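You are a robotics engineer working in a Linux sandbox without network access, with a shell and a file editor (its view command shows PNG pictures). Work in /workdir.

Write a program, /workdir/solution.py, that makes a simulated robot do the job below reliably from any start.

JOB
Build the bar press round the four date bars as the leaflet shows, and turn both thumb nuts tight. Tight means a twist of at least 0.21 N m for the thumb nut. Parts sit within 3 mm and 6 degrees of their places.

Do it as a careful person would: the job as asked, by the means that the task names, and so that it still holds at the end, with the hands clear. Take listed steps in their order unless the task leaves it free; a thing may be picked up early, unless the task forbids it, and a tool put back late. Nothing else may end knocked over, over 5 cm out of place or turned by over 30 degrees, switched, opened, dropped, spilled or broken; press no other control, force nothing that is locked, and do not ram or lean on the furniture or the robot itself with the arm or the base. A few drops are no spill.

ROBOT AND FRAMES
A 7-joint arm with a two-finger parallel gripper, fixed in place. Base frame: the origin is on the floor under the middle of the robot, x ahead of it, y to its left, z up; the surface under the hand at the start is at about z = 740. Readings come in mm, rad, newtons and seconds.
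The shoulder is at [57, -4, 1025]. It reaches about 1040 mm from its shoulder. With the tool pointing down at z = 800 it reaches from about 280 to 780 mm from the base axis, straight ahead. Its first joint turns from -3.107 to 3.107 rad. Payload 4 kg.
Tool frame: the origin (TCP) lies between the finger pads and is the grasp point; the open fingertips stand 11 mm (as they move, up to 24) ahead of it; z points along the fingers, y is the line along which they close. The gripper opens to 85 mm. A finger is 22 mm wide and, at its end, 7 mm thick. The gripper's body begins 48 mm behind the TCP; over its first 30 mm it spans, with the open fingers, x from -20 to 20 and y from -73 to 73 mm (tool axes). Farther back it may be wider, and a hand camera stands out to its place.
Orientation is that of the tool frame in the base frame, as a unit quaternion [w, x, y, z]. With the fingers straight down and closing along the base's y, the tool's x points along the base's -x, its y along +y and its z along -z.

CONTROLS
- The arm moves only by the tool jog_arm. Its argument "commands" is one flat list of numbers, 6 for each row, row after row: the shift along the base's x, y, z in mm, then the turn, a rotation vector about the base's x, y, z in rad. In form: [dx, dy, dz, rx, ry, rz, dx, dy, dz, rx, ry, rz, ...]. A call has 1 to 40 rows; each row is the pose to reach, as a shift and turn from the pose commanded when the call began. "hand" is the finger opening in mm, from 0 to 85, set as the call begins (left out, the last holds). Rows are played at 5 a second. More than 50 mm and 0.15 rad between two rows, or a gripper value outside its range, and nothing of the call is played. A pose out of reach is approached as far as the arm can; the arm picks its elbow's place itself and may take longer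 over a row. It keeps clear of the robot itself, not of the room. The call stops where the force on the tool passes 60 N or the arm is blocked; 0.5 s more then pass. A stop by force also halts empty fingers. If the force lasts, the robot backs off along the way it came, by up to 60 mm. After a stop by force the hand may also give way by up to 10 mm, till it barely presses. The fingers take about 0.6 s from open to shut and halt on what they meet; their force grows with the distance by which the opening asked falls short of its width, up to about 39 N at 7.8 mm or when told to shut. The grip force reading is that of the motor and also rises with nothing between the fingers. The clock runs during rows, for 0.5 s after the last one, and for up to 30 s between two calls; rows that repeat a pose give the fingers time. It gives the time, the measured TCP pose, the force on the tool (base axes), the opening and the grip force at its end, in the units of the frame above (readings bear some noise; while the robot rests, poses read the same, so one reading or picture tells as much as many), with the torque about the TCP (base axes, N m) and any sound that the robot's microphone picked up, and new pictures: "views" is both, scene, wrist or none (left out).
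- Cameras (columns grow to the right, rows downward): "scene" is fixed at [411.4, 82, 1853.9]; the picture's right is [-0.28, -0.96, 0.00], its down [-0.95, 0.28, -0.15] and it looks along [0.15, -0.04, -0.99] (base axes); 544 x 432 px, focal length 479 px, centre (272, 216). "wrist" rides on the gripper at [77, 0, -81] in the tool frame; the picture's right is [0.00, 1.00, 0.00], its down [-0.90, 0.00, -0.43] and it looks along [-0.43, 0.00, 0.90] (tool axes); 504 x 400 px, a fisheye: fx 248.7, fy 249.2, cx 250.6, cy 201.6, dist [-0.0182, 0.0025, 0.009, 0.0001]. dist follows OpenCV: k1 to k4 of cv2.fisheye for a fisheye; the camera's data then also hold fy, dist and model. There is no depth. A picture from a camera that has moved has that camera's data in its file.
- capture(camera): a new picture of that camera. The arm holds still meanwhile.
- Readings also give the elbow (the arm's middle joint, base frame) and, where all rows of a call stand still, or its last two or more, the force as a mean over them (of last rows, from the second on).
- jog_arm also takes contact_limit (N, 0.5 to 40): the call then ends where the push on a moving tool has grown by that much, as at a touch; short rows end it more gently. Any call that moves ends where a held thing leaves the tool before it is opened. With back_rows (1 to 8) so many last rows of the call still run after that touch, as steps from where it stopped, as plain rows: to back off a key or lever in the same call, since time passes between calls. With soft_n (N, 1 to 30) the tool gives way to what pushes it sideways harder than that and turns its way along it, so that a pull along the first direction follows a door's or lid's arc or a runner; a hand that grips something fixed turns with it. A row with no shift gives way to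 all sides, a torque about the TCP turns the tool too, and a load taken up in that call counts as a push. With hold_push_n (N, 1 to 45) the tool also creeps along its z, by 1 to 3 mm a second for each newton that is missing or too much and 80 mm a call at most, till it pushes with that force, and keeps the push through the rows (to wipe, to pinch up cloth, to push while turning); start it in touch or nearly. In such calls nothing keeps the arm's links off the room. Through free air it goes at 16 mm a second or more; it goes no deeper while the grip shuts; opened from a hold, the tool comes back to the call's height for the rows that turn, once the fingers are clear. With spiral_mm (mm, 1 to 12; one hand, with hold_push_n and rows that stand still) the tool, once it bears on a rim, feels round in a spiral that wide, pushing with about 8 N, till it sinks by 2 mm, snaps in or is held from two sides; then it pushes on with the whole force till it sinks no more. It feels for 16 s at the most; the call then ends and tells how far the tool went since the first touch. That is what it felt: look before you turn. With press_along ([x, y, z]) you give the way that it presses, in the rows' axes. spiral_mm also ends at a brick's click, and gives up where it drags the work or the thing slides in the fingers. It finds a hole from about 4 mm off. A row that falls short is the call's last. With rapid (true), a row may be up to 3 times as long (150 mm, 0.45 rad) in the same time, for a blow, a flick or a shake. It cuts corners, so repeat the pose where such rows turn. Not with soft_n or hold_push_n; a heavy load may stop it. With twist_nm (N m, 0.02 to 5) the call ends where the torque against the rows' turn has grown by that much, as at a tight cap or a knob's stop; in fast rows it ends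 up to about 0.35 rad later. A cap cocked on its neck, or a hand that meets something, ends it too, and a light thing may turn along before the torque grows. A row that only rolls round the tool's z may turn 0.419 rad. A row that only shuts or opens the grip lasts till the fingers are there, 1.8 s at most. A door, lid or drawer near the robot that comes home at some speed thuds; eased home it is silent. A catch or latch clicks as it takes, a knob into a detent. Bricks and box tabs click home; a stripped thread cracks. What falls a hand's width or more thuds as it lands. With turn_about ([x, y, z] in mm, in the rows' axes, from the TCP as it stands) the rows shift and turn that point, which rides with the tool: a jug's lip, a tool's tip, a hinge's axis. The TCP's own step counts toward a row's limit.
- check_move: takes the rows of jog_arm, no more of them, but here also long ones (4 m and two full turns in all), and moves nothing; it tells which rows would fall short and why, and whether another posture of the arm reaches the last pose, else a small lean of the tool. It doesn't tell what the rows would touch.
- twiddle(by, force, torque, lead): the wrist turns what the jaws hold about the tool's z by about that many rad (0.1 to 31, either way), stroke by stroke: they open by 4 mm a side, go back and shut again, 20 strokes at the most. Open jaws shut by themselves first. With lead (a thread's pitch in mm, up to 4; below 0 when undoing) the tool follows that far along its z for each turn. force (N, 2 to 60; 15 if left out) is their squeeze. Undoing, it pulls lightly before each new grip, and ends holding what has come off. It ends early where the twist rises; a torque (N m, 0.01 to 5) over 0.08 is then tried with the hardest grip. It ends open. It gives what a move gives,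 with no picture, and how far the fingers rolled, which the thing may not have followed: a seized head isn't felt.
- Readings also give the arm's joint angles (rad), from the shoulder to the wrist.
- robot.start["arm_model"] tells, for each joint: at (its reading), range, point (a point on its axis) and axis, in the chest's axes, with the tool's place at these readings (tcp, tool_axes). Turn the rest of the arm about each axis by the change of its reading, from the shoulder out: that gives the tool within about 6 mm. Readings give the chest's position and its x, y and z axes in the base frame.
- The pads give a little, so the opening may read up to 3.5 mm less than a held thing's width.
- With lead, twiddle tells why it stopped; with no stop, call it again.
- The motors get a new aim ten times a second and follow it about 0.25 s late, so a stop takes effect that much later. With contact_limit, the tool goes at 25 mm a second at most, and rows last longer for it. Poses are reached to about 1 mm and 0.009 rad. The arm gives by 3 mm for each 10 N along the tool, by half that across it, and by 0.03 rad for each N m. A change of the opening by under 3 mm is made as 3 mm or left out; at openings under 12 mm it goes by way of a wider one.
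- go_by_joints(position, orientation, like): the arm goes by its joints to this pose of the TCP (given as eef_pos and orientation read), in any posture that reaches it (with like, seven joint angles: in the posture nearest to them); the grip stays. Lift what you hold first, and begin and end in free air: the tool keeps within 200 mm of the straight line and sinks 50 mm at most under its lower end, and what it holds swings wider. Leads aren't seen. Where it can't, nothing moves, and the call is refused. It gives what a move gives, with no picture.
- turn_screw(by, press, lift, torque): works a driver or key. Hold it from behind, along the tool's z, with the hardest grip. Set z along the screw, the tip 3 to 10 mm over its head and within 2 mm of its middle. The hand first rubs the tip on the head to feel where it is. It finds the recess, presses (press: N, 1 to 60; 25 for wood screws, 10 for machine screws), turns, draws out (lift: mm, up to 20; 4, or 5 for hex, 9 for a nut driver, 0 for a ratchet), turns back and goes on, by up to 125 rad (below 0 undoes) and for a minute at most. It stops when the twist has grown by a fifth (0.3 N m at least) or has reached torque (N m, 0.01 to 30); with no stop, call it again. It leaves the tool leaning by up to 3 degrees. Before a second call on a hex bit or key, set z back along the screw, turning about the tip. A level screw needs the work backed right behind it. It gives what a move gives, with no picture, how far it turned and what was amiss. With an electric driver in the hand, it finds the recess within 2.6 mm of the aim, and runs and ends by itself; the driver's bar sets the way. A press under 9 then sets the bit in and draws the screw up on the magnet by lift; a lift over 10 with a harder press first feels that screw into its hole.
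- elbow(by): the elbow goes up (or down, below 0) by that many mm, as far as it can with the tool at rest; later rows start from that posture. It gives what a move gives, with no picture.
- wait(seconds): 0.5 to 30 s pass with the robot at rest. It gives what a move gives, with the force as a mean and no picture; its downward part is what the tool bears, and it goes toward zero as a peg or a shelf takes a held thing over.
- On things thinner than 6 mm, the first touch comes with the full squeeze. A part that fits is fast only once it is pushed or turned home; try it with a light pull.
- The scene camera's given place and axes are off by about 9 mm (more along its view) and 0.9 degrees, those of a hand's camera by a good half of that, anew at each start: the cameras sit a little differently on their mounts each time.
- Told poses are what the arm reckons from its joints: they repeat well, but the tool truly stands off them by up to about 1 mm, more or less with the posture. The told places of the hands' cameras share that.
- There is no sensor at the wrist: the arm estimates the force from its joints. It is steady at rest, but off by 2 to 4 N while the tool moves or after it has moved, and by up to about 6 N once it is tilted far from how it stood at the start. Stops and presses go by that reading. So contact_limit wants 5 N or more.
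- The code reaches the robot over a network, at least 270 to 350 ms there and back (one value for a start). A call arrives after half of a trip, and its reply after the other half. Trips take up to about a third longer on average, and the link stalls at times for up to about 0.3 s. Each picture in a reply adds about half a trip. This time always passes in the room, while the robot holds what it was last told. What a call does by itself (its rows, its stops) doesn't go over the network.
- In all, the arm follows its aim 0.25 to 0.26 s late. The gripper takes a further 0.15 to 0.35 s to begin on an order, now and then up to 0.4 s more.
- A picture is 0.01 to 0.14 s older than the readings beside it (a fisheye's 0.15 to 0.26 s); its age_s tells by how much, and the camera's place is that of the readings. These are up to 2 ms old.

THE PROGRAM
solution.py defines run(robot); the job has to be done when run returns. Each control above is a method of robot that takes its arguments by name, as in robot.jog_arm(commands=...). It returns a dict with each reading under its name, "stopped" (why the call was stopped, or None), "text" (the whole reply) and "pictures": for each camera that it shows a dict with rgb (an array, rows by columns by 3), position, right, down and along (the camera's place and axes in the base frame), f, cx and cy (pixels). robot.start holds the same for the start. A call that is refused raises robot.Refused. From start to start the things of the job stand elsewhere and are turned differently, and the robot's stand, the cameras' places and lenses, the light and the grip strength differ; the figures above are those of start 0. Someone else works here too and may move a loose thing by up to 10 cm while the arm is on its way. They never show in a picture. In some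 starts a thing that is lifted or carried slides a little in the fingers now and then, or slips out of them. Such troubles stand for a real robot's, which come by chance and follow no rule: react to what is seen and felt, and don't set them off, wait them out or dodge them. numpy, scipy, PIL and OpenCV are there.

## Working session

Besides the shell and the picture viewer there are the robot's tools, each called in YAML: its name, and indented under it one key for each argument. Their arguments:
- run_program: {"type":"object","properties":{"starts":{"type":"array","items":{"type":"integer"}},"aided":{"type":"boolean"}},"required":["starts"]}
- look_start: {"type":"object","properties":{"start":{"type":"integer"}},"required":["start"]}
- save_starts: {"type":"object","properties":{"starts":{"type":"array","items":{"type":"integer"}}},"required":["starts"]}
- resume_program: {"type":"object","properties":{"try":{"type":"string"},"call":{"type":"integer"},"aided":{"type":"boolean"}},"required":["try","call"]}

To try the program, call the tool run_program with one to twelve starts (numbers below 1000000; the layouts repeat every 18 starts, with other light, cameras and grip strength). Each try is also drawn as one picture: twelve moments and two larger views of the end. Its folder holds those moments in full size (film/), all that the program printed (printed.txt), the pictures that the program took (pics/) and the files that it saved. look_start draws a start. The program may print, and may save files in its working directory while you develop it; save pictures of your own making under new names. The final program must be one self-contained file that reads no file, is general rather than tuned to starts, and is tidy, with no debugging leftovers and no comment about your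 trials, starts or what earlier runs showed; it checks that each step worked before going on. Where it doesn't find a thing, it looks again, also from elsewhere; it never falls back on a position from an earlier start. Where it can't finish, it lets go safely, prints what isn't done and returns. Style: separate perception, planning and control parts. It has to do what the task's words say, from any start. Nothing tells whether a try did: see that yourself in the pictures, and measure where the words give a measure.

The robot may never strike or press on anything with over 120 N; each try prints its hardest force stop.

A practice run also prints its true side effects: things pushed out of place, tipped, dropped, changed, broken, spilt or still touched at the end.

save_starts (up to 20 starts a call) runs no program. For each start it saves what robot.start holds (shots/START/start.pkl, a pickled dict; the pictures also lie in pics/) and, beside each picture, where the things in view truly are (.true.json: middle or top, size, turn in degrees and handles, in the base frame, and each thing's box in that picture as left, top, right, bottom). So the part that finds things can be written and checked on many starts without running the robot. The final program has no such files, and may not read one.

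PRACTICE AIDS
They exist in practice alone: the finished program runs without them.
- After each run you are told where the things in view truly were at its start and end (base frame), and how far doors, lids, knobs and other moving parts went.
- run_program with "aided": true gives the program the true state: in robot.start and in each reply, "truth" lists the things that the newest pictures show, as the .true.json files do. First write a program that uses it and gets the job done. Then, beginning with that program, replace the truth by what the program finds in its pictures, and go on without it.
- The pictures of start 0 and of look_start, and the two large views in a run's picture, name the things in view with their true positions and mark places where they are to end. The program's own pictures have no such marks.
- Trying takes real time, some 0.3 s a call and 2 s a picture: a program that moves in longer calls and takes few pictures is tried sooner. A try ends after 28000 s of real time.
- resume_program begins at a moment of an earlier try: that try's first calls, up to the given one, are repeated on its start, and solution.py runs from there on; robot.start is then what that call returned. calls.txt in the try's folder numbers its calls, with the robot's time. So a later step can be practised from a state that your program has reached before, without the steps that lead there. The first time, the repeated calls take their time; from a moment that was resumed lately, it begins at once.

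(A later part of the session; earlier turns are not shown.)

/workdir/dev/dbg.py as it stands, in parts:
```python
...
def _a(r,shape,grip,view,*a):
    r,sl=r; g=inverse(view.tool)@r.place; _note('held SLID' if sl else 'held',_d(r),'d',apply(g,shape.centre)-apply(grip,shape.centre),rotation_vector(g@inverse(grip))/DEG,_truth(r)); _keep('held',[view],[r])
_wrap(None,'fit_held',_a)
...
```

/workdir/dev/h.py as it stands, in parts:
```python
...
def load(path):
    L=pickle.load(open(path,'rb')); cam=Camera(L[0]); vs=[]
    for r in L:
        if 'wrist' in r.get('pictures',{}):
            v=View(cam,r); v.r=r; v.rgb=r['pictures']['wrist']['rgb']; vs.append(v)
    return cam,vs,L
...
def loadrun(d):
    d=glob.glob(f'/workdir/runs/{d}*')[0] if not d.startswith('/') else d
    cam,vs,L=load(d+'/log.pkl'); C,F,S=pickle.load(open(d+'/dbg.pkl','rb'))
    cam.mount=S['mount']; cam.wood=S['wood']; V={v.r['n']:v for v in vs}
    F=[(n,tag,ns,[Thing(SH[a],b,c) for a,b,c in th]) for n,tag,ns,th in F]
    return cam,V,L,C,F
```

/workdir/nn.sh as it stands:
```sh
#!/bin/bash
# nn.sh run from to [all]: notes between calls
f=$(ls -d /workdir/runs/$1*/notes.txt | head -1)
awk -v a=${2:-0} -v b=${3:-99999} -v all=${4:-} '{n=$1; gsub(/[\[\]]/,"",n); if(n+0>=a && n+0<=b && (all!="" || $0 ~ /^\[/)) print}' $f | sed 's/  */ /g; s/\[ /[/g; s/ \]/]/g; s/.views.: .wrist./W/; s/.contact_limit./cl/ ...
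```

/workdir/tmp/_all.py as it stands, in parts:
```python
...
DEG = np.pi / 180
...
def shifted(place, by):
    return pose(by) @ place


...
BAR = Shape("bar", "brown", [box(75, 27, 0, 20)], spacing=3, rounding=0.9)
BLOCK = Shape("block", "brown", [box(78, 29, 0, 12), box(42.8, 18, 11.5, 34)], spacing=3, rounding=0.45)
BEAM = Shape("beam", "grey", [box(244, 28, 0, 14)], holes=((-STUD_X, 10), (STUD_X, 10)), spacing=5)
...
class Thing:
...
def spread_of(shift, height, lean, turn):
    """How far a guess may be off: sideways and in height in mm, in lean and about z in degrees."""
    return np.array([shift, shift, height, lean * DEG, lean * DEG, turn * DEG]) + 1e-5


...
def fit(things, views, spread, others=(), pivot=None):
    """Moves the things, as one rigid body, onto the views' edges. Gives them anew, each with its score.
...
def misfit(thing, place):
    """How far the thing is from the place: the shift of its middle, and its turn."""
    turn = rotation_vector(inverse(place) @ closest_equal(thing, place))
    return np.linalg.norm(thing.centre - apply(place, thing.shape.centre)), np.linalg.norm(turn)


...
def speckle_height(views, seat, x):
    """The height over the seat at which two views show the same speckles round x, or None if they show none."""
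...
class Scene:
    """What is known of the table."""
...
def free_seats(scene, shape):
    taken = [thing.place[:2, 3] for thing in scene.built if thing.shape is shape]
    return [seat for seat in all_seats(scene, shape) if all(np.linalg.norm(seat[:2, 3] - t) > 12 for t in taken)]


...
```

```bash
cd /workdir/dev; cat > t32.py <<'E'
import pickle,glob,sys,numpy as np
np.set_printoptions(suppress=True,precision=1,linewidth=200)
for d in sorted(glob.glob('/workdir/runs/'+sys.argv[1]+'*')):
    L=pickle.load(open(d+'/log.pkl','rb'))
    best=None
    for n,r in enumerate(L):
        T=r.get('truth') or []
        w=[t for t in T if 'wall' in t['name'] and abs(t['centre'][2]-765)<1.5]; b=[t for t in T if 'base' in t['name']]
        p=[t for t in T if 'plate' in t['name'] and abs(t['centre'][2]-767)<1.5 and b and np.linalg.norm(np.subtract(t['centre'],b[0]['centre'])[:2])<90]
        if len(w)==2 and b and len(p)==5: best=(n,w,b[0],p,[t for t in T if 'block' in t['name'] and abs(t['centre'][2]-788)<2])
    if best:
        n,w,b,p,k=best; print(d[-11:],n,b['name'],b['centre'],b['yaw'],b['size'],[ (t['centre'][:2],t['yaw'],t['size']) for t in w], 'apart',np.linalg.norm(np.subtract(w[0]['centre'],w[1]['centre'])).round(1),[t['size'] for t in k[:1]+p[:1]])
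E
python3 t32.py 016; python3 t32.py 015
```

```text
016_start37 436 press base [661.0, 36.0, 791.0] -20.0 [250.0, 125.0, 102.0] [([678.0, 81.0], 160.0, [190.0, 16.0, 28.0]), ([645.0, -10.0], -20.0, [190.0, 16.0, 28.0])] apart 96.8 [[29.0, 78.0, 34.0], [4.0, 88.0, 32.0]]
016_start38 454 press base [468.0, 94.0, 791.0] -150.0 [250.0, 125.0, 102.0] [([444.0, 136.0], -151.0, [190.0, 16.0, 28.0]), ([492.0, 52.0], 30.0, [190.0, 16.0, 28.0])] apart 96.7 [[29.0, 78.0, 34.0], [4.0, 88.0, 32.0]]
016_start43 466 press base [508.0, 77.0, 791.0] -101.0 [250.0, 125.0, 102.0] [([461.0, 86.0], -101.0, [190.0, 16.0, 28.0]), ([556.0, 68.0], 79.0, [190.0, 16.0, 28.0])] apart 96.7 [[29.0, 78.0, 34.0], [4.0, 88.0, 32.0]]
016_start45 614 press base [636.0, 20.0, 791.0] -9.0 [250.0, 125.0, 102.0] [([644.0, 68.0], 171.0, [190.0, 16.0, 28.0]), ([628.0, -28.0], -9.0, [190.0, 16.0, 28.0])] apart 97.3 [[29.0, 78.0, 34.0], [4.0, 88.0, 32.0]]
016_start46 619 press base [640.0, 127.0, 791.0] 3.0 [250.0, 125.0, 102.0] [([637.0, 175.0], -177.0, [190.0, 16.0, 28.0]), ([642.0, 79.0], 3.0, [190.0, 16.0, 28.0])] apart 96.1 [[29.0, 78.0, 34.0], [4.0, 88.0, 32.0]]
016_start48 427 press base [524.0, 113.0, 791.0] 161.0 [250.0, 125.0, 102.0] [([539.0, 159.0], 161.0, [190.0, 16.0, 28.0]), ([509.0, 67.0], -19.0, [190.0, 16.0, 28.0])] apart 96.8 [[4.0, 88.0, 32.0]]
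016_start51 397 press base [540.0, -62.0, 791.0] 111.0 [250.0, 125.0, 102.0] [([586.0, -45.0], 111.0, [190.0, 16.0, 28.0]), ([496.0, -79.0], -70.0, [190.0, 16.0, 28.0])] apart 96.2 [[29.0, 78.0, 34.0], [4.0, 88.0, 32.0]]
/015_start3 606 press base [471.0, 87.0, 791.0] -54.0 [250.0, 125.0, 102.0] [([510.0, 116.0], 126.0, [190.0, 16.0, 28.0]), ([432.0, 60.0], -54.0, [190.0, 16.0, 28.0])] apart 96.0 [[29.0, 78.0, 34.0], [4.0, 88.0, 32.0]]
/015_start6 544 press base [524.0, 38.0, 791.0] 155.0 [250.0, 125.0, 102.0] [([544.0, 81.0], 155.0, [190.0, 16.0, 28.0]), ([503.0, -6.0], -26.0, [190.0, 16.0, 28.0])] apart 96.2 [[29.0, 78.0, 34.0], [4.0, 88.0, 32.0]]
```

```bash
cd /workdir; for r in 016_start37 016_start46 016_start43 016_start51; do echo $r; grep -E "twi|run down|touch " runs/$r/notes.txt | sed 's/  */ /g; s/TEXT.*fingers rolled/FR/; s/the twist at the wrist rose to the torque asked for/TIGHT/g; s/l\[.*q7//; s/.lead.: 1.2, .torque.: 0.3//; s/array//g' | cut -c1-150; done
```

```text
016_start37
[383] touch 869.9
[387] touch 867.7
[387] run down 8.1 []
 388 twi 1141s {'by': 31, } -> [559.5, 73.8, 865.2]  -2.939 16.057 FR: 16.057 strokes: 6
 389 twi 1213s {'by': 24.7, } -> [559.7, 74.3, 862.9]  -2.936 15.708 FR: 15.708 strokes: 6
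 390 twi 1259s {'by': 9.0, } -> [559.7, 74.5, 862.5]  -2.541 8.954 FR: 8.954 strokes: 4
[406] touch 870.6
[410] touch 867.6
[410] run down 8.1 [([107.35, 0.02, 91.06])]
 411 twi 1374s {'by': 31, } -> [761.8, -0.1, 864.6]  -2.793 15.359 FR: 15.359 strokes: 6
 412 twi 1457s {'by': 25.4, } -> [761.8, -0.6, 863.8]  -0.92 14.102 FR: 14.102 strokes: 7
 413 twi 1485s {'by': 11.3, } -> [761.4, -0.4, 863.6]  0.206 TIGHT 1.937 FR: 1.937 strokes: 4 stopped: TIGHT
[419] run down 0.5 [([106.98, -0.21, 91.92]), ([-108.39, -0.28, 92.19])]
 420 twi 1512s {'by': 2.5, } -> [559.0, 73.9, 862.0]  -0.977 TIGHT 1.047 FR: 1.047 strokes: 3 stopped: TIGHT
[424] run down 0.5 [([106.98, -0.21, 91.92]), ([-108.06, -0.1 , 91.66])]
 425 twi 1534s {'by': 2.5, } -> [761.2, -0.5, 861.2]  -0.049 TIGHT 0.035 FR: 0.035 strokes: 2 stopped: TIGHT
[429] run down 0.5 [([107.12, -0.1 , 91.7 ]), ([-108.06, -0.1 , 91.66])]
 430 twi 1557s {'by': 2.5, } -> [559.4, 73.7, 861.4]  -0.958 TIGHT 1.047 FR: 1.047 strokes: 3 stopped: TIGHT
[434] run down 0.5 [([107.12, -0.1 , 91.7 ]), ([-108.09, -0.05, 91.68])]
 435 twi 1581s {'by': 2.5, } -> [762.2, -0.3, 861.5]  -0.445 TIGHT 0.384 FR: 0.384 strokes: 2 stopped: TIGHT
016_start46
[567] touch 870.1
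[571] touch 868.7
[571] run down 8.1 []
 572 twi 1773s {'by': 31, } -> [532.6, 121.6, 865.9]  -3.061 16.232 FR: 16.232 strokes: 6
 573 twi 1833s {'by': 24.5, } -> [531.9, 121.8, 864.3]  -3.056 12.566 FR: 12.566 strokes: 5
 574 twi 1893s {'by': 11.9, } -> [531.7, 122.2, 862.2]  -2.517 11.921 FR: 11.921 strokes: 5
[589] touch 869.6
[593] touch 867.2
[593] run down 8.1 [([-106.85, 0.29, 91.55])]
 594 twi 2005s {'by': 31, } -> [747.7, 132.9, 863.8]  -2.765 15.533 FR: 15.533 strokes: 6
 595 twi 2077s {'by': 25.2, } -> [747.9, 132.9, 860.5]  -2.779 15.708 FR: 15.708 strokes: 6
 596 twi 2113s {'by': 9.5, } -> [747.5, 132.3, 859.3]  -1.503 TIGHT 2.461 FR: 2.461 strokes: 4 stopped: TIGHT
[602] run down 0.5 [([-106.89, 0.34, 91.28]), ([108.8 , 0.56, 92.08])]
 603 twi 2146s {'by': 2.5, } -> [531.8, 122.0, 859.7]  -1.265 TIGHT 1.92 FR: 1.92 strokes: 3 stopped: TIGHT
[607] run down 0.5 [([-106.89, 0.34, 91.28]), ([108.69, 0.51, 91.54])]
 608 twi 2170s {'by': 2.5, } -> [747.1, 132.8, 860.3]  -0.332 TIGHT 0.297 FR: 0.297 strokes: 2 stopped: TIGHT
[612] run down 0.5 [([-106.88, 0.35, 91.11]), ([108.69, 0.51, 91.54])]
 613 twi 2191s {'by': 2.5, } -> [531.7, 122.1, 859.8]  -0.288 TIGHT 0.192 FR: 0.192 strokes: 2 stopped: TIGHT
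[617] run down 0.5 [([-106.88, 0.35, 91.11]), ([108.92, 0.51, 91.86])]
 618 twi 2213s {'by': 2.5, } -> [748.2, 132.7, 860.4]  -0.335 TIGHT 0.314 FR: 0.314 strokes: 2 stopped: TIGHT
016_start43
[412] touch 870.0
[416] touch 869.5
[418] run down 8.1 []
 419 twi 1321s {'by': 31, } -> [528.1, 183.7, 865.7]  -3.03 16.057 FR: 16.057 strokes: 6
 420 twi 1394s {'by': 24.7, } -> [528.0, 184.2, 862.5]  -3.023 15.708 FR: 15.708 strokes: 6
 421 twi 1434s {'by': 9.0, } -> [527.9, 184.1, 862.4]  -1.431 TIGHT 5.096 FR: 5.096 strokes: 4 stopped: TIGHT
[436] touch 869.7
[440] touch 867.4
[440] run down 8.1 [([107.53, -1.14, 91.99])]
 441 twi 1546s {'by': 31, } -> [489.3, -28.4, 865.0]  -3.063 16.232 FR: 16.232 strokes: 6
 442 twi 1618s {'by': 24.5, } -> [488.5, -28.6, 863.0]  -3.056 15.708 FR: 15.708 strokes: 6
 443 twi 1672s {'by': 8.8, } -> [488.8, -28.0, 862.3]  -1.196 TIGHT 7.679 FR: 7.679 strokes: 5 stopped: TIGHT
[449] run down 0.5 [([107.53, -1.04, 91.26]), ([-107.8 , 0.42, 90.21])]
 450 twi 1699s {'by': 2.5, } -> [527.4, 183.8, 860.7]  -0.33 TIGHT 0.367 FR: 0.367 strokes: 2 stopped: TIGHT
[454] run down 0.5 [([107.53, -1.04, 91.26]), ([-107.81, 0.19, 90.65])]
 455 twi 1721s {'by': 2.5, } -> [488.8, -28.5, 860.2]  -0.155 TIGHT 0.035 FR: 0.035 strokes: 2 stopped: TIGHT
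[459] run down 0.5 [([107.46, -1.05, 91.18]), ([-107.81, 0.19, 90.65])]
 460 twi 1744s {'by': 2.5, } -> [527.4, 183.8, 860.7]  -0.328 TIGHT 0.367 FR: 0.367 strokes: 2 stopped: TIGHT
[464] run down 0.5 [([107.46, -1.05, 91.18]), ([-107.87, 0.09, 90.83])]
 465 twi 1766s {'by': 2.5, } -> [488.6, -28.7, 860.0]  -0.188 TIGHT 0.297 FR: 0.297 strokes: 2 stopped: TIGHT
016_start51
[344] touch 869.2
[348] touch 866.5
[348] run down 8.1 []
 349 twi 1005s {'by': 31, } -> [502.2, 38.5, 864.0]  -3.04 16.232 FR: 16.232 strokes: 6
 350 twi 1078s {'by': 24.5, } -> [501.8, 38.6, 861.4]  -2.991 15.708 FR: 15.708 strokes: 6
 351 twi 1124s {'by': 8.8, } -> [502.3, 39.0, 860.0]  -2.477 8.779 FR: 8.779 strokes: 4
[366] touch 869.2
[370] touch 869.1
[372] run down 8.1 [([107.96, 0.23, 89.97])]
 373 twi 1258s {'by': 31, } -> [578.0, -163.6, 863.6]  -2.892 15.882 FR: 15.882 strokes: 6
 374 twi 1296s {'by': 24.8, } -> [577.7, -163.5, 863.2]  -0.298 TIGHT 3.159 FR: 3.159 strokes: 4 stopped: TIGHT
[380] run down 0.5 [([107.92, 0.02, 90. ]), ([-107.56, 0.46, 95.38])]
 381 twi 1320s {'by': 2.5, } -> [502.3, 38.8, 859.5]  -0.042 TIGHT 0.0 FR: 0.0 strokes: 2 stopped: TIGHT
[385] run down 0.5 [([107.92, 0.02, 90. ]), ([-107.41, 0.5 , 95.13])]
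 386 twi 1341s {'by': 2.5, } -> [577.6, -163.4, 864.2]  -0.021 TIGHT 0.017 FR: 0.017 strokes: 2 stopped: TIGHT
[390] run down 0.5 [([108.02, -0.01, 89.74]), ([-107.41, 0.5 , 95.13])]
 391 twi 1362s {'by': 2.5, } -> [501.8, 38.9, 859.0]  -0.051 TIGHT 0.017 FR: 0.017 strokes: 2 stopped: TIGHT
[395] run down 0.5 [([108.02, -0.01, 89.74]), ([-107.33, 0.54, 95.05])]
 396 twi 1383s {'by': 2.5, } -> [577.7, -163.5, 864.4]  -0.005 TIGHT 0.035 FR: 0.035 strokes: 2 stopped: TIGHT
```

```bash
cd /workdir; cat dev/t28.py; for r in runs/016* runs/011*; do grep -m1 " loose " $r/notes.txt 2>/dev/null| cut -c1-150; done; ls runs/016_start38 runs/016_start38/film
```

```text
from h import *
import re
for d in sorted(glob.glob('/workdir/runs/01[3-6]*')):
    L=pickle.load(open(d+'/log.pkl','rb')); m=re.search(r'loose \d+ \[(.*?)\] \[(.*?)\]',open(d+'/notes.txt').read())
    if not m: continue
    lo,hi=[np.array(g.split(),float) for g in m.groups()]
    W=np.array([apply(tool_place(r),-310*Z) for r in L]); E=np.array([r['elbow'] for r in L]); b=np.array(['blocked' in (r['stopped'] or '') for r in L])
    print(d[-11:],lo,hi,'wrist-lo %.0f'%(W[~b,1].min()-lo[1]),'hi-wrist %.0f'%(hi[1]-W[:,1].max()),'elbow-lo %.0f'%(E[:,1].min()-lo[1]),'blocked',(W[b,1]-lo[1]).round(),'q0',np.array(L[0]['joint angles']))
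[16] loose 20 [ 440.5 -489.5] [835. 550.] mat 648.1 -217.5 744.0 y0.1 t0.0 s0.66; mat 644.3 370.7 743.9 y0.2 t0.0 s0.58; rack 657.1 370.8 753.0 y90.1 
[16] loose 20 [ 302.5 -497. ] [691. 544.] mat 496.5 369.6 744.0 y-0.0 t0.0 s0.73; mat 497.2 -219.9 743.9 y-0.1 t0.0 s0.62; rack 506.7 369.9 752.7 y90.
[16] loose 20 [ 352.  -489.5] [781. 544.] mat 545.4 368.4 743.8 y-0.9 t0.0 s0.58; mat 548.1 -218.9 743.8 y0.1 t0.0 s0.62; rack 554.3 368.8 752.6 y89.3
[16] loose 20 [ 401.5 -542. ] [815.5 503.5] mat 598.2 320.0 743.8 y-0.0 t0.0 s0.62; mat 597.8 -269.6 743.9 y-0.1 t0.0 s0.73; rack 608.1 319.3 753.0 y9
[16] loose 20 [ 452.5 -498.5] [848.5 553. ] mat 648.2 -218.7 743.9 y0.1 t0.0 s0.69; mat 647.5 370.1 743.9 y-0.0 t0.0 s0.59; rack 657.8 370.2 752.8 y90
[16] loose 20 [ 349. -440.] [758.5 608.5] mat 547.0 419.5 744.0 y0.0 t0.0 s0.62; mat 549.2 -162.9 743.9 y12.2 t0.0 s0.65; rack 558.5 420.0 752.9 y90.0
[17] loose 20 [ 350.5 -642.5] [758.5 397. ] mat 549.4 218.8 743.7 y-0.3 t0.0 s0.55; mat 548.1 -377.2 743.8 y0.0 t0.0 s0.58; rack 557.7 219.4 752.6 y90
runs/016_start38:
calls.txt
dbg.pkl
film
film.png
log.pkl
notes.txt
pics
printed.txt
solution.py

runs/016_start38/film:
00_0s.png
01_44s.png
02_102s.png
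03_168s.png
04_238s.png
05_350s.png
06_488s.png
07_671s.png
08_875s.png
09_1100s.png
10_1306s.png
11_1523s.png
```

View /workdir/start0/pics/000_scene.png

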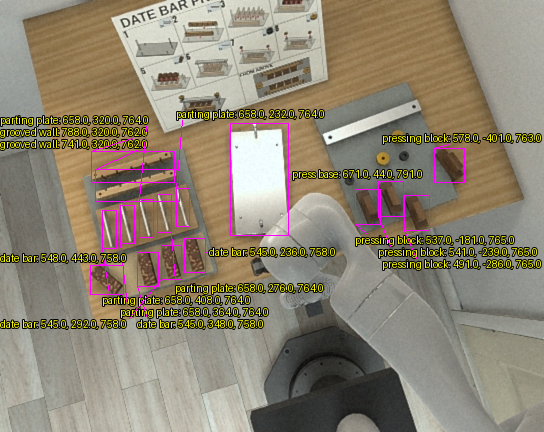

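```bash
cd /workdir; grep -H "held SLID" runs/016*/notes.txt runs/015*/notes.txt | sed 's/runs.//; s/.notes.txt//; s/  */ /g; s/\[ /[/g; s/ \]/]/g; s/held SLID //' | cut -c1-170
```

```text
016_start38:[45] wall 490.9 52.3 789.0 y29.6 t0.1 s0.68 d [0.06 0.04 2.62] [-0.17 0. 0.08] | true d[-1.05 0.31 -0.04] y30 t0
016_start38:[117] plate 497.1 113.1 871.5 y119.8 t0.5 s0.60 d [-1.69 -0.1 1.01] [0.04 0.36 -0.2] | true d[-0.87 1.09 -1.54] y-151 t0
016_start38:[305] block 513.8 118.8 795.9 y119.8 t2.4 s0.65 d [1.74 -0.05 -1.19] [-0.13 2.49 0.25] | true d[-0.22 -1.18 0.91] y-150 t0
016_start43:[265] block 501.4 24.7 797.4 y168.9 t4.5 s0.54 d [1.43 0.44 -2.42] [-0.16 3.97 0.08] | true d[1.39 -0.31 2.38] y79 t2
016_start43:[267] block 497.8 26.4 808.8 y169.7 t4.6 s0.65 d [-1.96 -0.31 3.33] [0.33 -4.77 -0.38] | true d[-0.2 0.4 -1.22] y79 t3
016_start43:[297] block 517.8 128.6 869.5 y-10.5 t1.0 s0.58 d [-0.16 0. 3.09] [0.27 -1.21 -0.15] | true d[-0.24 0.64 -0.5] y79 t1
016_start45:[351] block 584.5 29.9 796.3 y-99.0 t2.2 s0.62 d [1.21 0.03 -1.62] [0.4 2.79 -0.19] | true d[0.45 1.92 2.26] y-9 t1
016_start45:[374] block 619.3 23.9 795.9 y-98.9 t2.4 s0.63 d [1.11 -0. -1.51] [0.62 2.63 -0.22] | true d[0.32 0.85 1.88] y-9 t1
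016_start45:[382] block 617.8 20.4 809.2 y-99.6 t7.7 s0.57 d [-1.72 0.26 3.63] [-0.4 -7.34 0.14] | true d[-0.16 -0.62 -0.78] y-10 t6
016_start45:[386] block 620.2 23.7 795.8 y-99.1 t3.6 s0.61 d [0.78 0.25 -1.18] [-0.32 3.84 0.18] | true d[0.17 -0.27 0.76] y-9 t1
016_start45:[408] block 688.5 11.8 871.2 y-99.3 t1.5 s0.57 d [0.33 0.21 2.66] [0.12 -1.87 0.01] | true d[0.53 -0.16 0.16] y-9 t0
016_start45:[432] block 688.7 13.4 796.8 y80.8 t2.5 s0.62 d [1.63 -0.08 -2.19] [0.59 3.12 -0.28] | true d[-0.29 1.44 1.79] y171 t1
016_start45:[434] block 687.8 8.8 810.9 y80.6 t1.2 s0.68 d [-1.8 0.35 1.97] [-0.69 -1.34 0.28] | true d[0.77 -0.16 -0.12] y171 t3
016_start46:[224] bar 623.5 126.7 864.4 y92.9 t0.9 s0.64 d [-0.13 0.32 2.66] [-0.05 0.72 0.02] | true d[0.5 0.72 0.39] y3 t0
016_start46:[299] bar 542.8 -27.5 870.5 y-90.1 t89.9 s0.76 d [-0.74 0.23 -0.56] [0.04 3.89 0.16] | true d[-0.18 0.52 1.5] y21 t89
016_start46:[365] block 587.5 126.9 795.9 y-86.9 t2.5 s0.58 d [1.5 0.09 -2.02] [0.6 2.5 -0.04] | true d[-0.51 1.89 1.88] y-177 t1
016_start46:[429] block 692.3 131.9 795.4 y-86.7 t2.6 s0.62 d [1.22 0.25 -1.21] [0.49 2.5 -0.06] | true d[0.34 1.86 1.42] y-177 t0
016_start46:[434] block 692.8 129.7 792.8 y-87.3 t4.2 s0.66 d [-1.44 0.2 1.94] [-0.27 -4.79 0.11] | true d[0.78 -0.31 -0.18] y-177 t2
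016_start46:[448] block 692.0 130.3 812.9 y-87.1 t2.1 s0.63 d [0.47 0.06 -0.61] [-0.16 2.38 -0.06] | true d[1.05 0.32 -0.1] y-177 t4
016_start46:[455] block 692.8 129.5 809.5 y-86.7 t3.9 s0.53 d [-0.1 0. 3.07] [0.14 4.14 -0.32] | true d[0.78 0.45 -1.47] y-177 t6
016_start46:[459] block 692.0 130.7 801.0 y-87.1 t2.7 s0.57 d [0.86 0.09 -1.74] [0.14 3.08 -0.22] | true d[-0.03 0.7 0.99] y-178 t1
016_start46:[490] block 692.7 130.3 794.5 y-87.1 t2.1 s0.65 d [-0.58 0.37 0.67] [-0.07 -2.2 0.21] | true d[0.69 0.31 -0.47] y-177 t0
016_start48:[289] bar 474.0 130.9 864.0 y70.6 t9.0 s0.38 d [-1.84 0.4 4.38] [-0.65 -9.36 0.59] | true d[-2. 0.86 -3.] y157 t13
016_start51:[196] bar 522.0 -13.8 786.6 y20.1 t2.2 s0.48 d [1.11 0.27 1.26] [-0.1 2.31 0.22] | true d[1.04 0.2 1.64] y110 t1
015_start3:[252] block 441.3 130.8 810.2 y36.1 t3.1 s0.73 d [-1.38 0.16 1.49] [-0.17 2.79 0.16] | true d[-0.66 -0.16 -1.77] y-54 t2
015_start3:[294] block 459.9 100.8 870.4 y35.8 t1.8 s0.59 d [-1.41 0.07 1.95] [0.09 1.69 0.05] | true d[-0.1 -0.22 -2.55] y126 t0
015_start3:[315] block 480.6 72.5 809.7 y36.2 t1.2 s0.69 d [-1.18 0.12 1.65] [0.03 1.68 0.03] | true d[-0.4 -0.46 -2.34] y-54 t0
015_start3:[333] block 500.5 44.2 870.8 y35.9 t1.7 s0.58 d [-1.5 0.15 2.52] [-0. 1.41 -0.02] | true d[-0.49 -0.83 -2.24] y-54 t1
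015_start3:[451] nut 407.5 174.6 861.7 y80.9 t3.3 s0.82 d [-0.23 0.11 0.14] [0.17 3.28 -0.01] | ?
015_start6:[223] block 475.5 59.1 870.2 y64.8 t1.8 s0.62 d [-1.69 -0.07 2.33] [0.3 1.82 -0.05] | true d[-0.49 -0.91 -2.82] y-25 t0
015_start6:[263] block 539.5 29.9 871.2 y-115.5 t1.6 s0.57 d [-0.57 0.09 1.68] [-0.02 1.83 0.11] | true d[-0.5 -1.12 -1.83] y155 t1
015_start6:[282] block 538.4 29.5 871.1 y64.9 t2.6 s0.57 d [-1.35 0.08 0.67] [0.22 2.19 -0.04] | true d[-0.63 -1.51 -1.9] y-25 t1
015_start6:[519] nut 427.1 84.5 864.9 y-100.8 t1.2 s0.78 d [-0.17 0.11 -3.54] [0.16 -1.42 0.] | ?
```

```bash
cd /workdir; W=200 ./nn.sh 016_start46 116 134 a | grep -v "jog.*{W" ; W=260 ./nn.sh 016_start46 160 200 | grep -v press | cut -c1-250 | head -24
```

```text
[116] press True moved [-0.57 0.07 0.] base 639.5 127.7 791.4 y2.9 t0.0 s0.64
[116] SEATED plate 675.8 129.7 767.1 y92.8 t0.0 s0.67 off [-0.17 -0.56 -0.06] | true d[-0.18 0.67 0.05] y3 t0
[116] ===== plate
[118] settle plate 658.6 413.9 764.5 y0.0 t0.0 s0.74 | true d[0.57 -0.13 0.46] y-90 t0
[118] plan cost 13.2 open 22 at [-22. -0. 12.5] lean 8.0 tool lean 8.0 4 None 4.0s
 119 jog 384s [-13.92 59.86 1.04] {'hand': 22.0} -> [628.7, 414.4, 880.2] l[-0.11 -8.02] y-179.9 F[-1.2, -0.6, -0.8] g22.3/0.0 q7 -0.778 
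[120] settle plate 658.5 413.8 764.4 y-0.0 t0.0 s0.77 | true d[0.5 -0.2 0.45] y-90 t0
 121 jog 392s [3.63 0.32 -29.21] {cl: 6} -> [633.7, 414.6, 784.9] l[-0.11 -8.02] y-179.9 F[-1.7, 1.1, 1.0] g22.3/0.1 q7 -0.805 
 122 jog 394s [0. 0. 0.] {'hand': 0.0} -> [633.6, 414.5, 784.8] l[0.34 -7.8] y-180.0 F[-1.4, 0.6, 0.2] g4.0/24.9 q7 -0.799 
 123 jog 396s [0. 0. 20.] -> [633.6, 414.3, 805.4] l[0.34 -7.8] y-180.0 F[-0.4, 1.5, -2.8] g4.0/25.2 q7 -0.792 
 124 jog 397s [0. 0. 87.41] -> [632.7, 414.7, 892.8] l[0.34 -7.8] y-180.0 F[0.3, 0.6, -1.9] g4.0/24.9 q7 -0.764 
[125] held plate 571.3 124.6 871.9 y92.4 t0.3 s0.46 d [0.03 0.36 0.04] [0.08 -0.03 0.28] | true d[0.34 1.59 13.89] y3 t0
[125] press True moved [0.58 0.07 0.26] base 640.1 127.7 791.7 y2.8 t0.1 s0.64
[126] held plate 571.1 123.4 807.2 y93.0 t0.5 s0.49 d [-0.68 0.4 -0.01] [0.18 0.02 0.14] | true d[0.12 0.4 13.18] y3 t0
[126] press True moved [-0.09 -0.04 0.13] base 640.0 127.7 791.8 y2.8 t0.1 s0.64
 127 jog 408s [-0.4 1.29 -8.59] {cl: 8} -> [571.3, 101.0, 818.6] l[7.87 -0.19] y-86.8 F[0.1, 0.0, 1.1] g4.0/25.2 q7 1.052 
 128 jog 410s [0.3 -0.71 -8.79] {cl: 8} -> [571.4, 100.0, 809.7] l[7.46 0.2] y-86.9 F[0.8, 0.4, 0.5] g4.0/25.3 q7 1.049 
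[129] held plate 570.6 124.4 789.5 y93.0 t0.2 s0.56 d [-0.39 0.32 0.01] [0.12 0. 0.17] | true d[-0.37 1.43 13.49] y3 t0
[129] height 22.0 [-0.22 0.15]
 130 jog 415s [0. 0. -26.04] {cl: 8} -> [572.0, 99.8, 800.9] l[7.62 0.21] y-86.9 F[0.9, 0.9, 0.0] g4.0/24.9 q7 1.047 TOUCH 
[130] height 13.0 [-0.35 -0.23]
[130] height 13.0 [-0.35 -0.23]
 131 jog 417s [0. 0. 34.99] -> [571.8, 99.9, 835.5] l[7.86 0.42] y-87.4 F[-0.9, -0.3, -2.7] g4.0/24.8 q7 1.066 
[132] held plate 570.8 125.3 807.4 y93.0 t0.2 s0.43 d [0.02 0.39 0.04] [0.17 -0.02 0.14] | true d[0.77 2.34 13.42] y3 t0
[132] press True moved [-0.23 0.09 -0.06] base 639.7 127.8 791.7 y2.9 t0.1 s0.64
 133 jog 421s [-0.28 -0.86 -9.21] {cl: 8} -> [570.8, 99.1, 818.7] l[8.11 0.22] y-86.9 F[0.2, -0.6, -0.3] g4.0/25.3 q7 1.068 
 134 jog 424s [0.62 0.54 -9.01] {cl: 8} -> [571.8, 99.5, 809.7] l[7.79 -0.11] y-86.8 F[-0.4, -0.6, 0.2] g4.0/25.0 q7 1.058 
[160] height 12.6 [-0.18 -0.05]
[160] height 12.6 [-0.18 -0.05]
[161] TROUBLE the plate doesn't go in
[161] PUT ASIDE
[164] held plate 542.7 -29.0 873.0 y-90.1 t0.4 s0.61 d [-0.01 0.09 0.06] [-0.03 -0.01 0.17] | true d[-0.28 -1.03 13.03] y-180 t0
[177] fallen plate 544.1 -26.5 756.1 y90.1 t4.5 s0.71 c0.58 | true d[1.13 0.5 0.1] y-180 t0; plate 575.0 119.6 751.1 y92.6 t110.6 s0.53 c0.47 | ?; plate 603.6 138.2 780.1 y91.4 t28.3 s0.55 c0.43 | true d[-1.35 12.23 13.09] y3 t0
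[177] loose 15 [452.5 -498.5] [848.5 553.] mat 648.2 -218.7 743.9 y0.1 t0.0 s0.69; mat 647.5 370.1 743.9 y-0.0 t0.0 s0.59; rack 658.2 370.0 752.9 y90.0 t0.0 s0.69; base 639.3 127.7 791.7 y2.9 t0.2 s0.64; wall 637.7 176.0 765.4 y-176.9 t0.2 s0.79; wal
[177] ===== plate
[180] settle plate 542.7 -27.4 756.1 y90.1 t0.0 s0.70 | true d[-0.34 -0.39 0.07] y-180 t0
[180] plan cost 13.4 open 22 at [-22. 0. 12.5] lean 8.0 tool lean 8.0 4 None 5.2s
[182] settle plate 542.6 -27.4 756.1 y90.1 t0.0 s0.71 | true d[-0.37 -0.41 0.06] y-180 t0
[188] held plate 710.2 131.1 872.5 y-87.5 t0.4 s0.54 d [-0.24 0.25 0.21] [0.03 0.22 0.2] | true d[0.23 0.13 -0.47] y3 t0
[189] held plate 708.8 132.3 807.4 y-87.0 t0.2 s0.46 d [-0.09 0.17 0.17] [0.24 0.23 0.12] | true d[-0.16 0.33 0.36] y3 t0
[192] held plate 709.3 132.0 789.3 y-87.5 t0.2 s0.51 d [-0.07 0.12 0.17] [0.32 0.23 0.07] | true d[0.29 0.95 0.32] y3 t1
[192] height 22.2 [-0.66 -0.23]
[193] height -0.1 [-0.18 0.34]
[197] SEATED plate 710.8 132.5 767.3 y92.4 t0.3 s0.66 off [0.83 -0.84 -0.06] | true d[0.81 1.54 0.27] y3 t0
[197] ===== plate
[199] settle plate 658.8 457.8 764.8 y-180.0 t0.0 s0.72 | true d[0.77 -0.2 0.81] y-90 t0
[199] plan cost 13.3 open 22 at [22. 0. 12.5] lean 8.0 tool lean 8.0 4 None 2.7s
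```

```bash
cd /workdir/dev; cat > t33.py <<'E'
from h import *
for d in sys.argv[1:]:
    cam,V,L,C,F=loadrun(d)
    for n,tag,ns,th in F:
        if tag!='press' or len(ns)!=2: continue
        if sum(t.shape is BAR for t in th)<4 or any(t.shape is BEAM for t in th): continue
        sc=Scene(np.zeros(2),np.zeros(2),[],th[0],built=th[1:]); views=[V[k] for k in ns]
        T=[t for k in ns for t in L[k].get('truth',[]) if 'block' in t['name']]
        out=[]
        for seat in free_seats(sc,BLOCK):
            g=Thing(BLOCK,seat); tr=[t for t in T if np.linalg.norm(g.centre-t['centre'])<12]
            s=fit([g],views,spread_of(.7,.3,.3,.7),sc.press)[0]; f=fit([g],views,spread_of(2,5,5,3),sc.press)[0]; sh,tu=misfit(f,seat)
            sp=[speckle_height(views,shifted(seat,-20*Z),x) for x in (-18,18)]
            out.append(f"{'B%d/%d'%(tr[0]['centre'][2],tr[0]['tilt']) if tr else '-'} {s.score:.2f} {f.score:.2f} {sh:.1f} {tu/DEG:.1f} {[x and int(x) for x in sp]}".replace('None','_'))
        if out: print(d[-2:],n,' | '.join(out))
E
python3 t33.py 016_start37 016_start38 016_start43 016_start45 016_start46 016_start51 015_start3 015_start6
```

```text
37 260 - 0.33 0.47 10.5 7.1 [20, 20] | - 0.30 0.39 6.6 8.0 [20, 21] | - 0.31 0.33 5.1 5.4 [50, 21] | B788/0 0.56 0.58 4.9 1.7 [54, _]
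37 278 B788/0 0.56 0.62 0.5 3.4 [52, 13] | - 0.33 0.52 8.2 9.3 [19, 20] | - 0.37 0.47 8.0 4.6 [19, 20]
37 297 - 0.30 0.53 13.5 1.2 [20, 20] | B788/0 0.54 0.59 4.1 4.7 [53, 43]
37 315 B788/0 0.59 0.62 2.0 2.2 [54, 16]
38 255 - 0.39 0.52 7.4 4.0 [20, 21] | - 0.33 0.41 3.1 4.4 [20, 21] | B788/0 0.57 0.63 2.4 2.0 [51, _] | - 0.27 0.36 9.4 9.3 [20, 20]
38 274 B788/0 0.55 0.61 1.3 3.4 [48, 8] | - 0.37 0.46 9.4 0.8 [19, 19] | - 0.32 0.32 4.0 6.7 [18, 18]
38 292 B788/0 0.58 0.59 1.3 1.5 [49, _] | - 0.36 0.51 6.6 2.9 [19, 19]
38 315 B792/6 0.55 0.66 3.0 6.7 [51, 18]
38 325 B792/6 0.50 0.60 3.7 6.7 [18, 40]
43 252 - 0.42 0.49 8.1 7.0 [20, 20] | - 0.41 0.46 13.4 5.1 [20, 20] | - 0.35 0.38 9.7 10.7 [20, 20] | - 0.39 0.45 13.7 7.8 [20, 20]
43 288 B788/0 0.60 0.59 4.9 3.5 [51, _] | - 0.31 0.41 2.8 7.5 [19, 19]
43 308 B788/0 0.56 0.55 1.6 3.2 [44, 11]
45 338 - 0.38 0.41 7.0 5.6 [22, 22] | - 0.36 0.40 10.2 1.8 [22, 22] | - 0.29 0.33 9.7 8.6 [22, 23] | - 0.37 0.38 5.5 4.0 [22, 22]
45 361 - 0.31 0.41 5.0 6.5 [21, 21] | - 0.40 0.48 9.1 6.3 [20, 21] | - 0.28 0.34 7.4 7.6 [20, 21] | B788/0 0.55 0.57 1.8 2.9 [48, 18]
45 397 - 0.37 0.47 12.0 4.0 [20, 21] | B788/0 0.54 0.61 1.9 3.5 [49, _] | - 0.30 0.31 4.9 2.5 [20, 20]
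45 419 B788/0 0.54 0.60 2.5 3.7 [48, _] | - 0.35 0.40 5.9 1.8 [19, 19]
45 444 B788/0 0.58 0.57 2.8 2.9 [49, _]
46 350 - 0.36 0.46 11.1 5.2 [19, 19] | - 0.38 0.45 12.1 1.2 [19, 20] | - 0.31 0.39 11.2 4.7 [19, 19] | - 0.36 0.52 8.9 7.5 [19, 19]
46 375 - 0.32 0.39 6.9 9.3 [20, 20] | - 0.29 0.31 11.8 5.0 [19, 20] | B788/0 0.60 0.62 2.1 2.0 [_, 49] | - 0.30 0.32 10.2 8.0 [19, 47]
46 393 B788/0 0.51 0.56 3.2 3.6 [_, 52] | - 0.35 0.43 11.5 3.5 [21, 21] | - 0.27 0.44 12.4 2.6 [21, 21]
46 414 B788/0 0.59 0.61 2.3 3.0 [_, 51] | - 0.37 0.46 11.9 7.8 [20, 20]
46 477 - 0.34 0.45 8.5 3.7 [23, 23]
46 500 B788/0 0.50 0.53 3.3 3.4 [_, 49]
51 242 - 0.27 0.31 5.2 5.2 [19, 20] | - 0.36 0.56 12.7 6.5 [19, 20] | - 0.28 0.38 7.2 7.4 [20, 20] | B788/0 0.59 0.63 3.3 2.6 [51, 8]
51 261 B788/0 0.59 0.61 1.0 2.8 [52, 48] | - 0.36 0.40 3.7 7.5 [19, 19] | - 0.44 0.49 8.1 1.1 [19, 19]
51 279 B788/0 0.59 0.61 1.2 3.1 [52, 8]
t3 285 - 0.37 0.53 10.7 4.2 [20, 20] | - 0.34 0.42 8.3 5.8 [20, 20] | - 0.26 0.40 8.2 6.0 [20, 20] | B788/0 0.54 0.57 2.5 2.7 [52, _]
t3 305 - 0.32 0.55 14.5 10.2 [18, 18] | B788/0 0.61 0.63 1.9 2.0 [51, 8] | - 0.27 0.46 13.7 5.4 [18, 18]
t3 324 B788/0 0.52 0.55 0.9 4.1 [52, _] | - 0.33 0.54 10.1 1.3 [20, 20]
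t3 344 B788/0 0.57 0.58 1.6 2.3 [52, 11]
t6 234 - 0.26 0.40 4.4 6.9 [19, 19] | - 0.30 0.36 6.2 7.6 [19, 19] | - 0.27 0.30 4.0 3.9 [19, 18] | B792/6 0.47 0.52 7.7 2.4 [_, 23]
t6 252 - 0.30 0.47 11.8 13.7 [20, 20] | - 0.34 0.47 12.4 8.6 [20, 20] | B788/0 0.49 0.51 5.6 4.2 [52, 8]
t6 273 - 0.29 0.43 11.4 7.2 [21, 21] | B788/0 0.51 0.56 8.3 6.4 [53, 8]
t6 293 B788/0 0.57 0.58 2.1 4.0 [54, 8]
```

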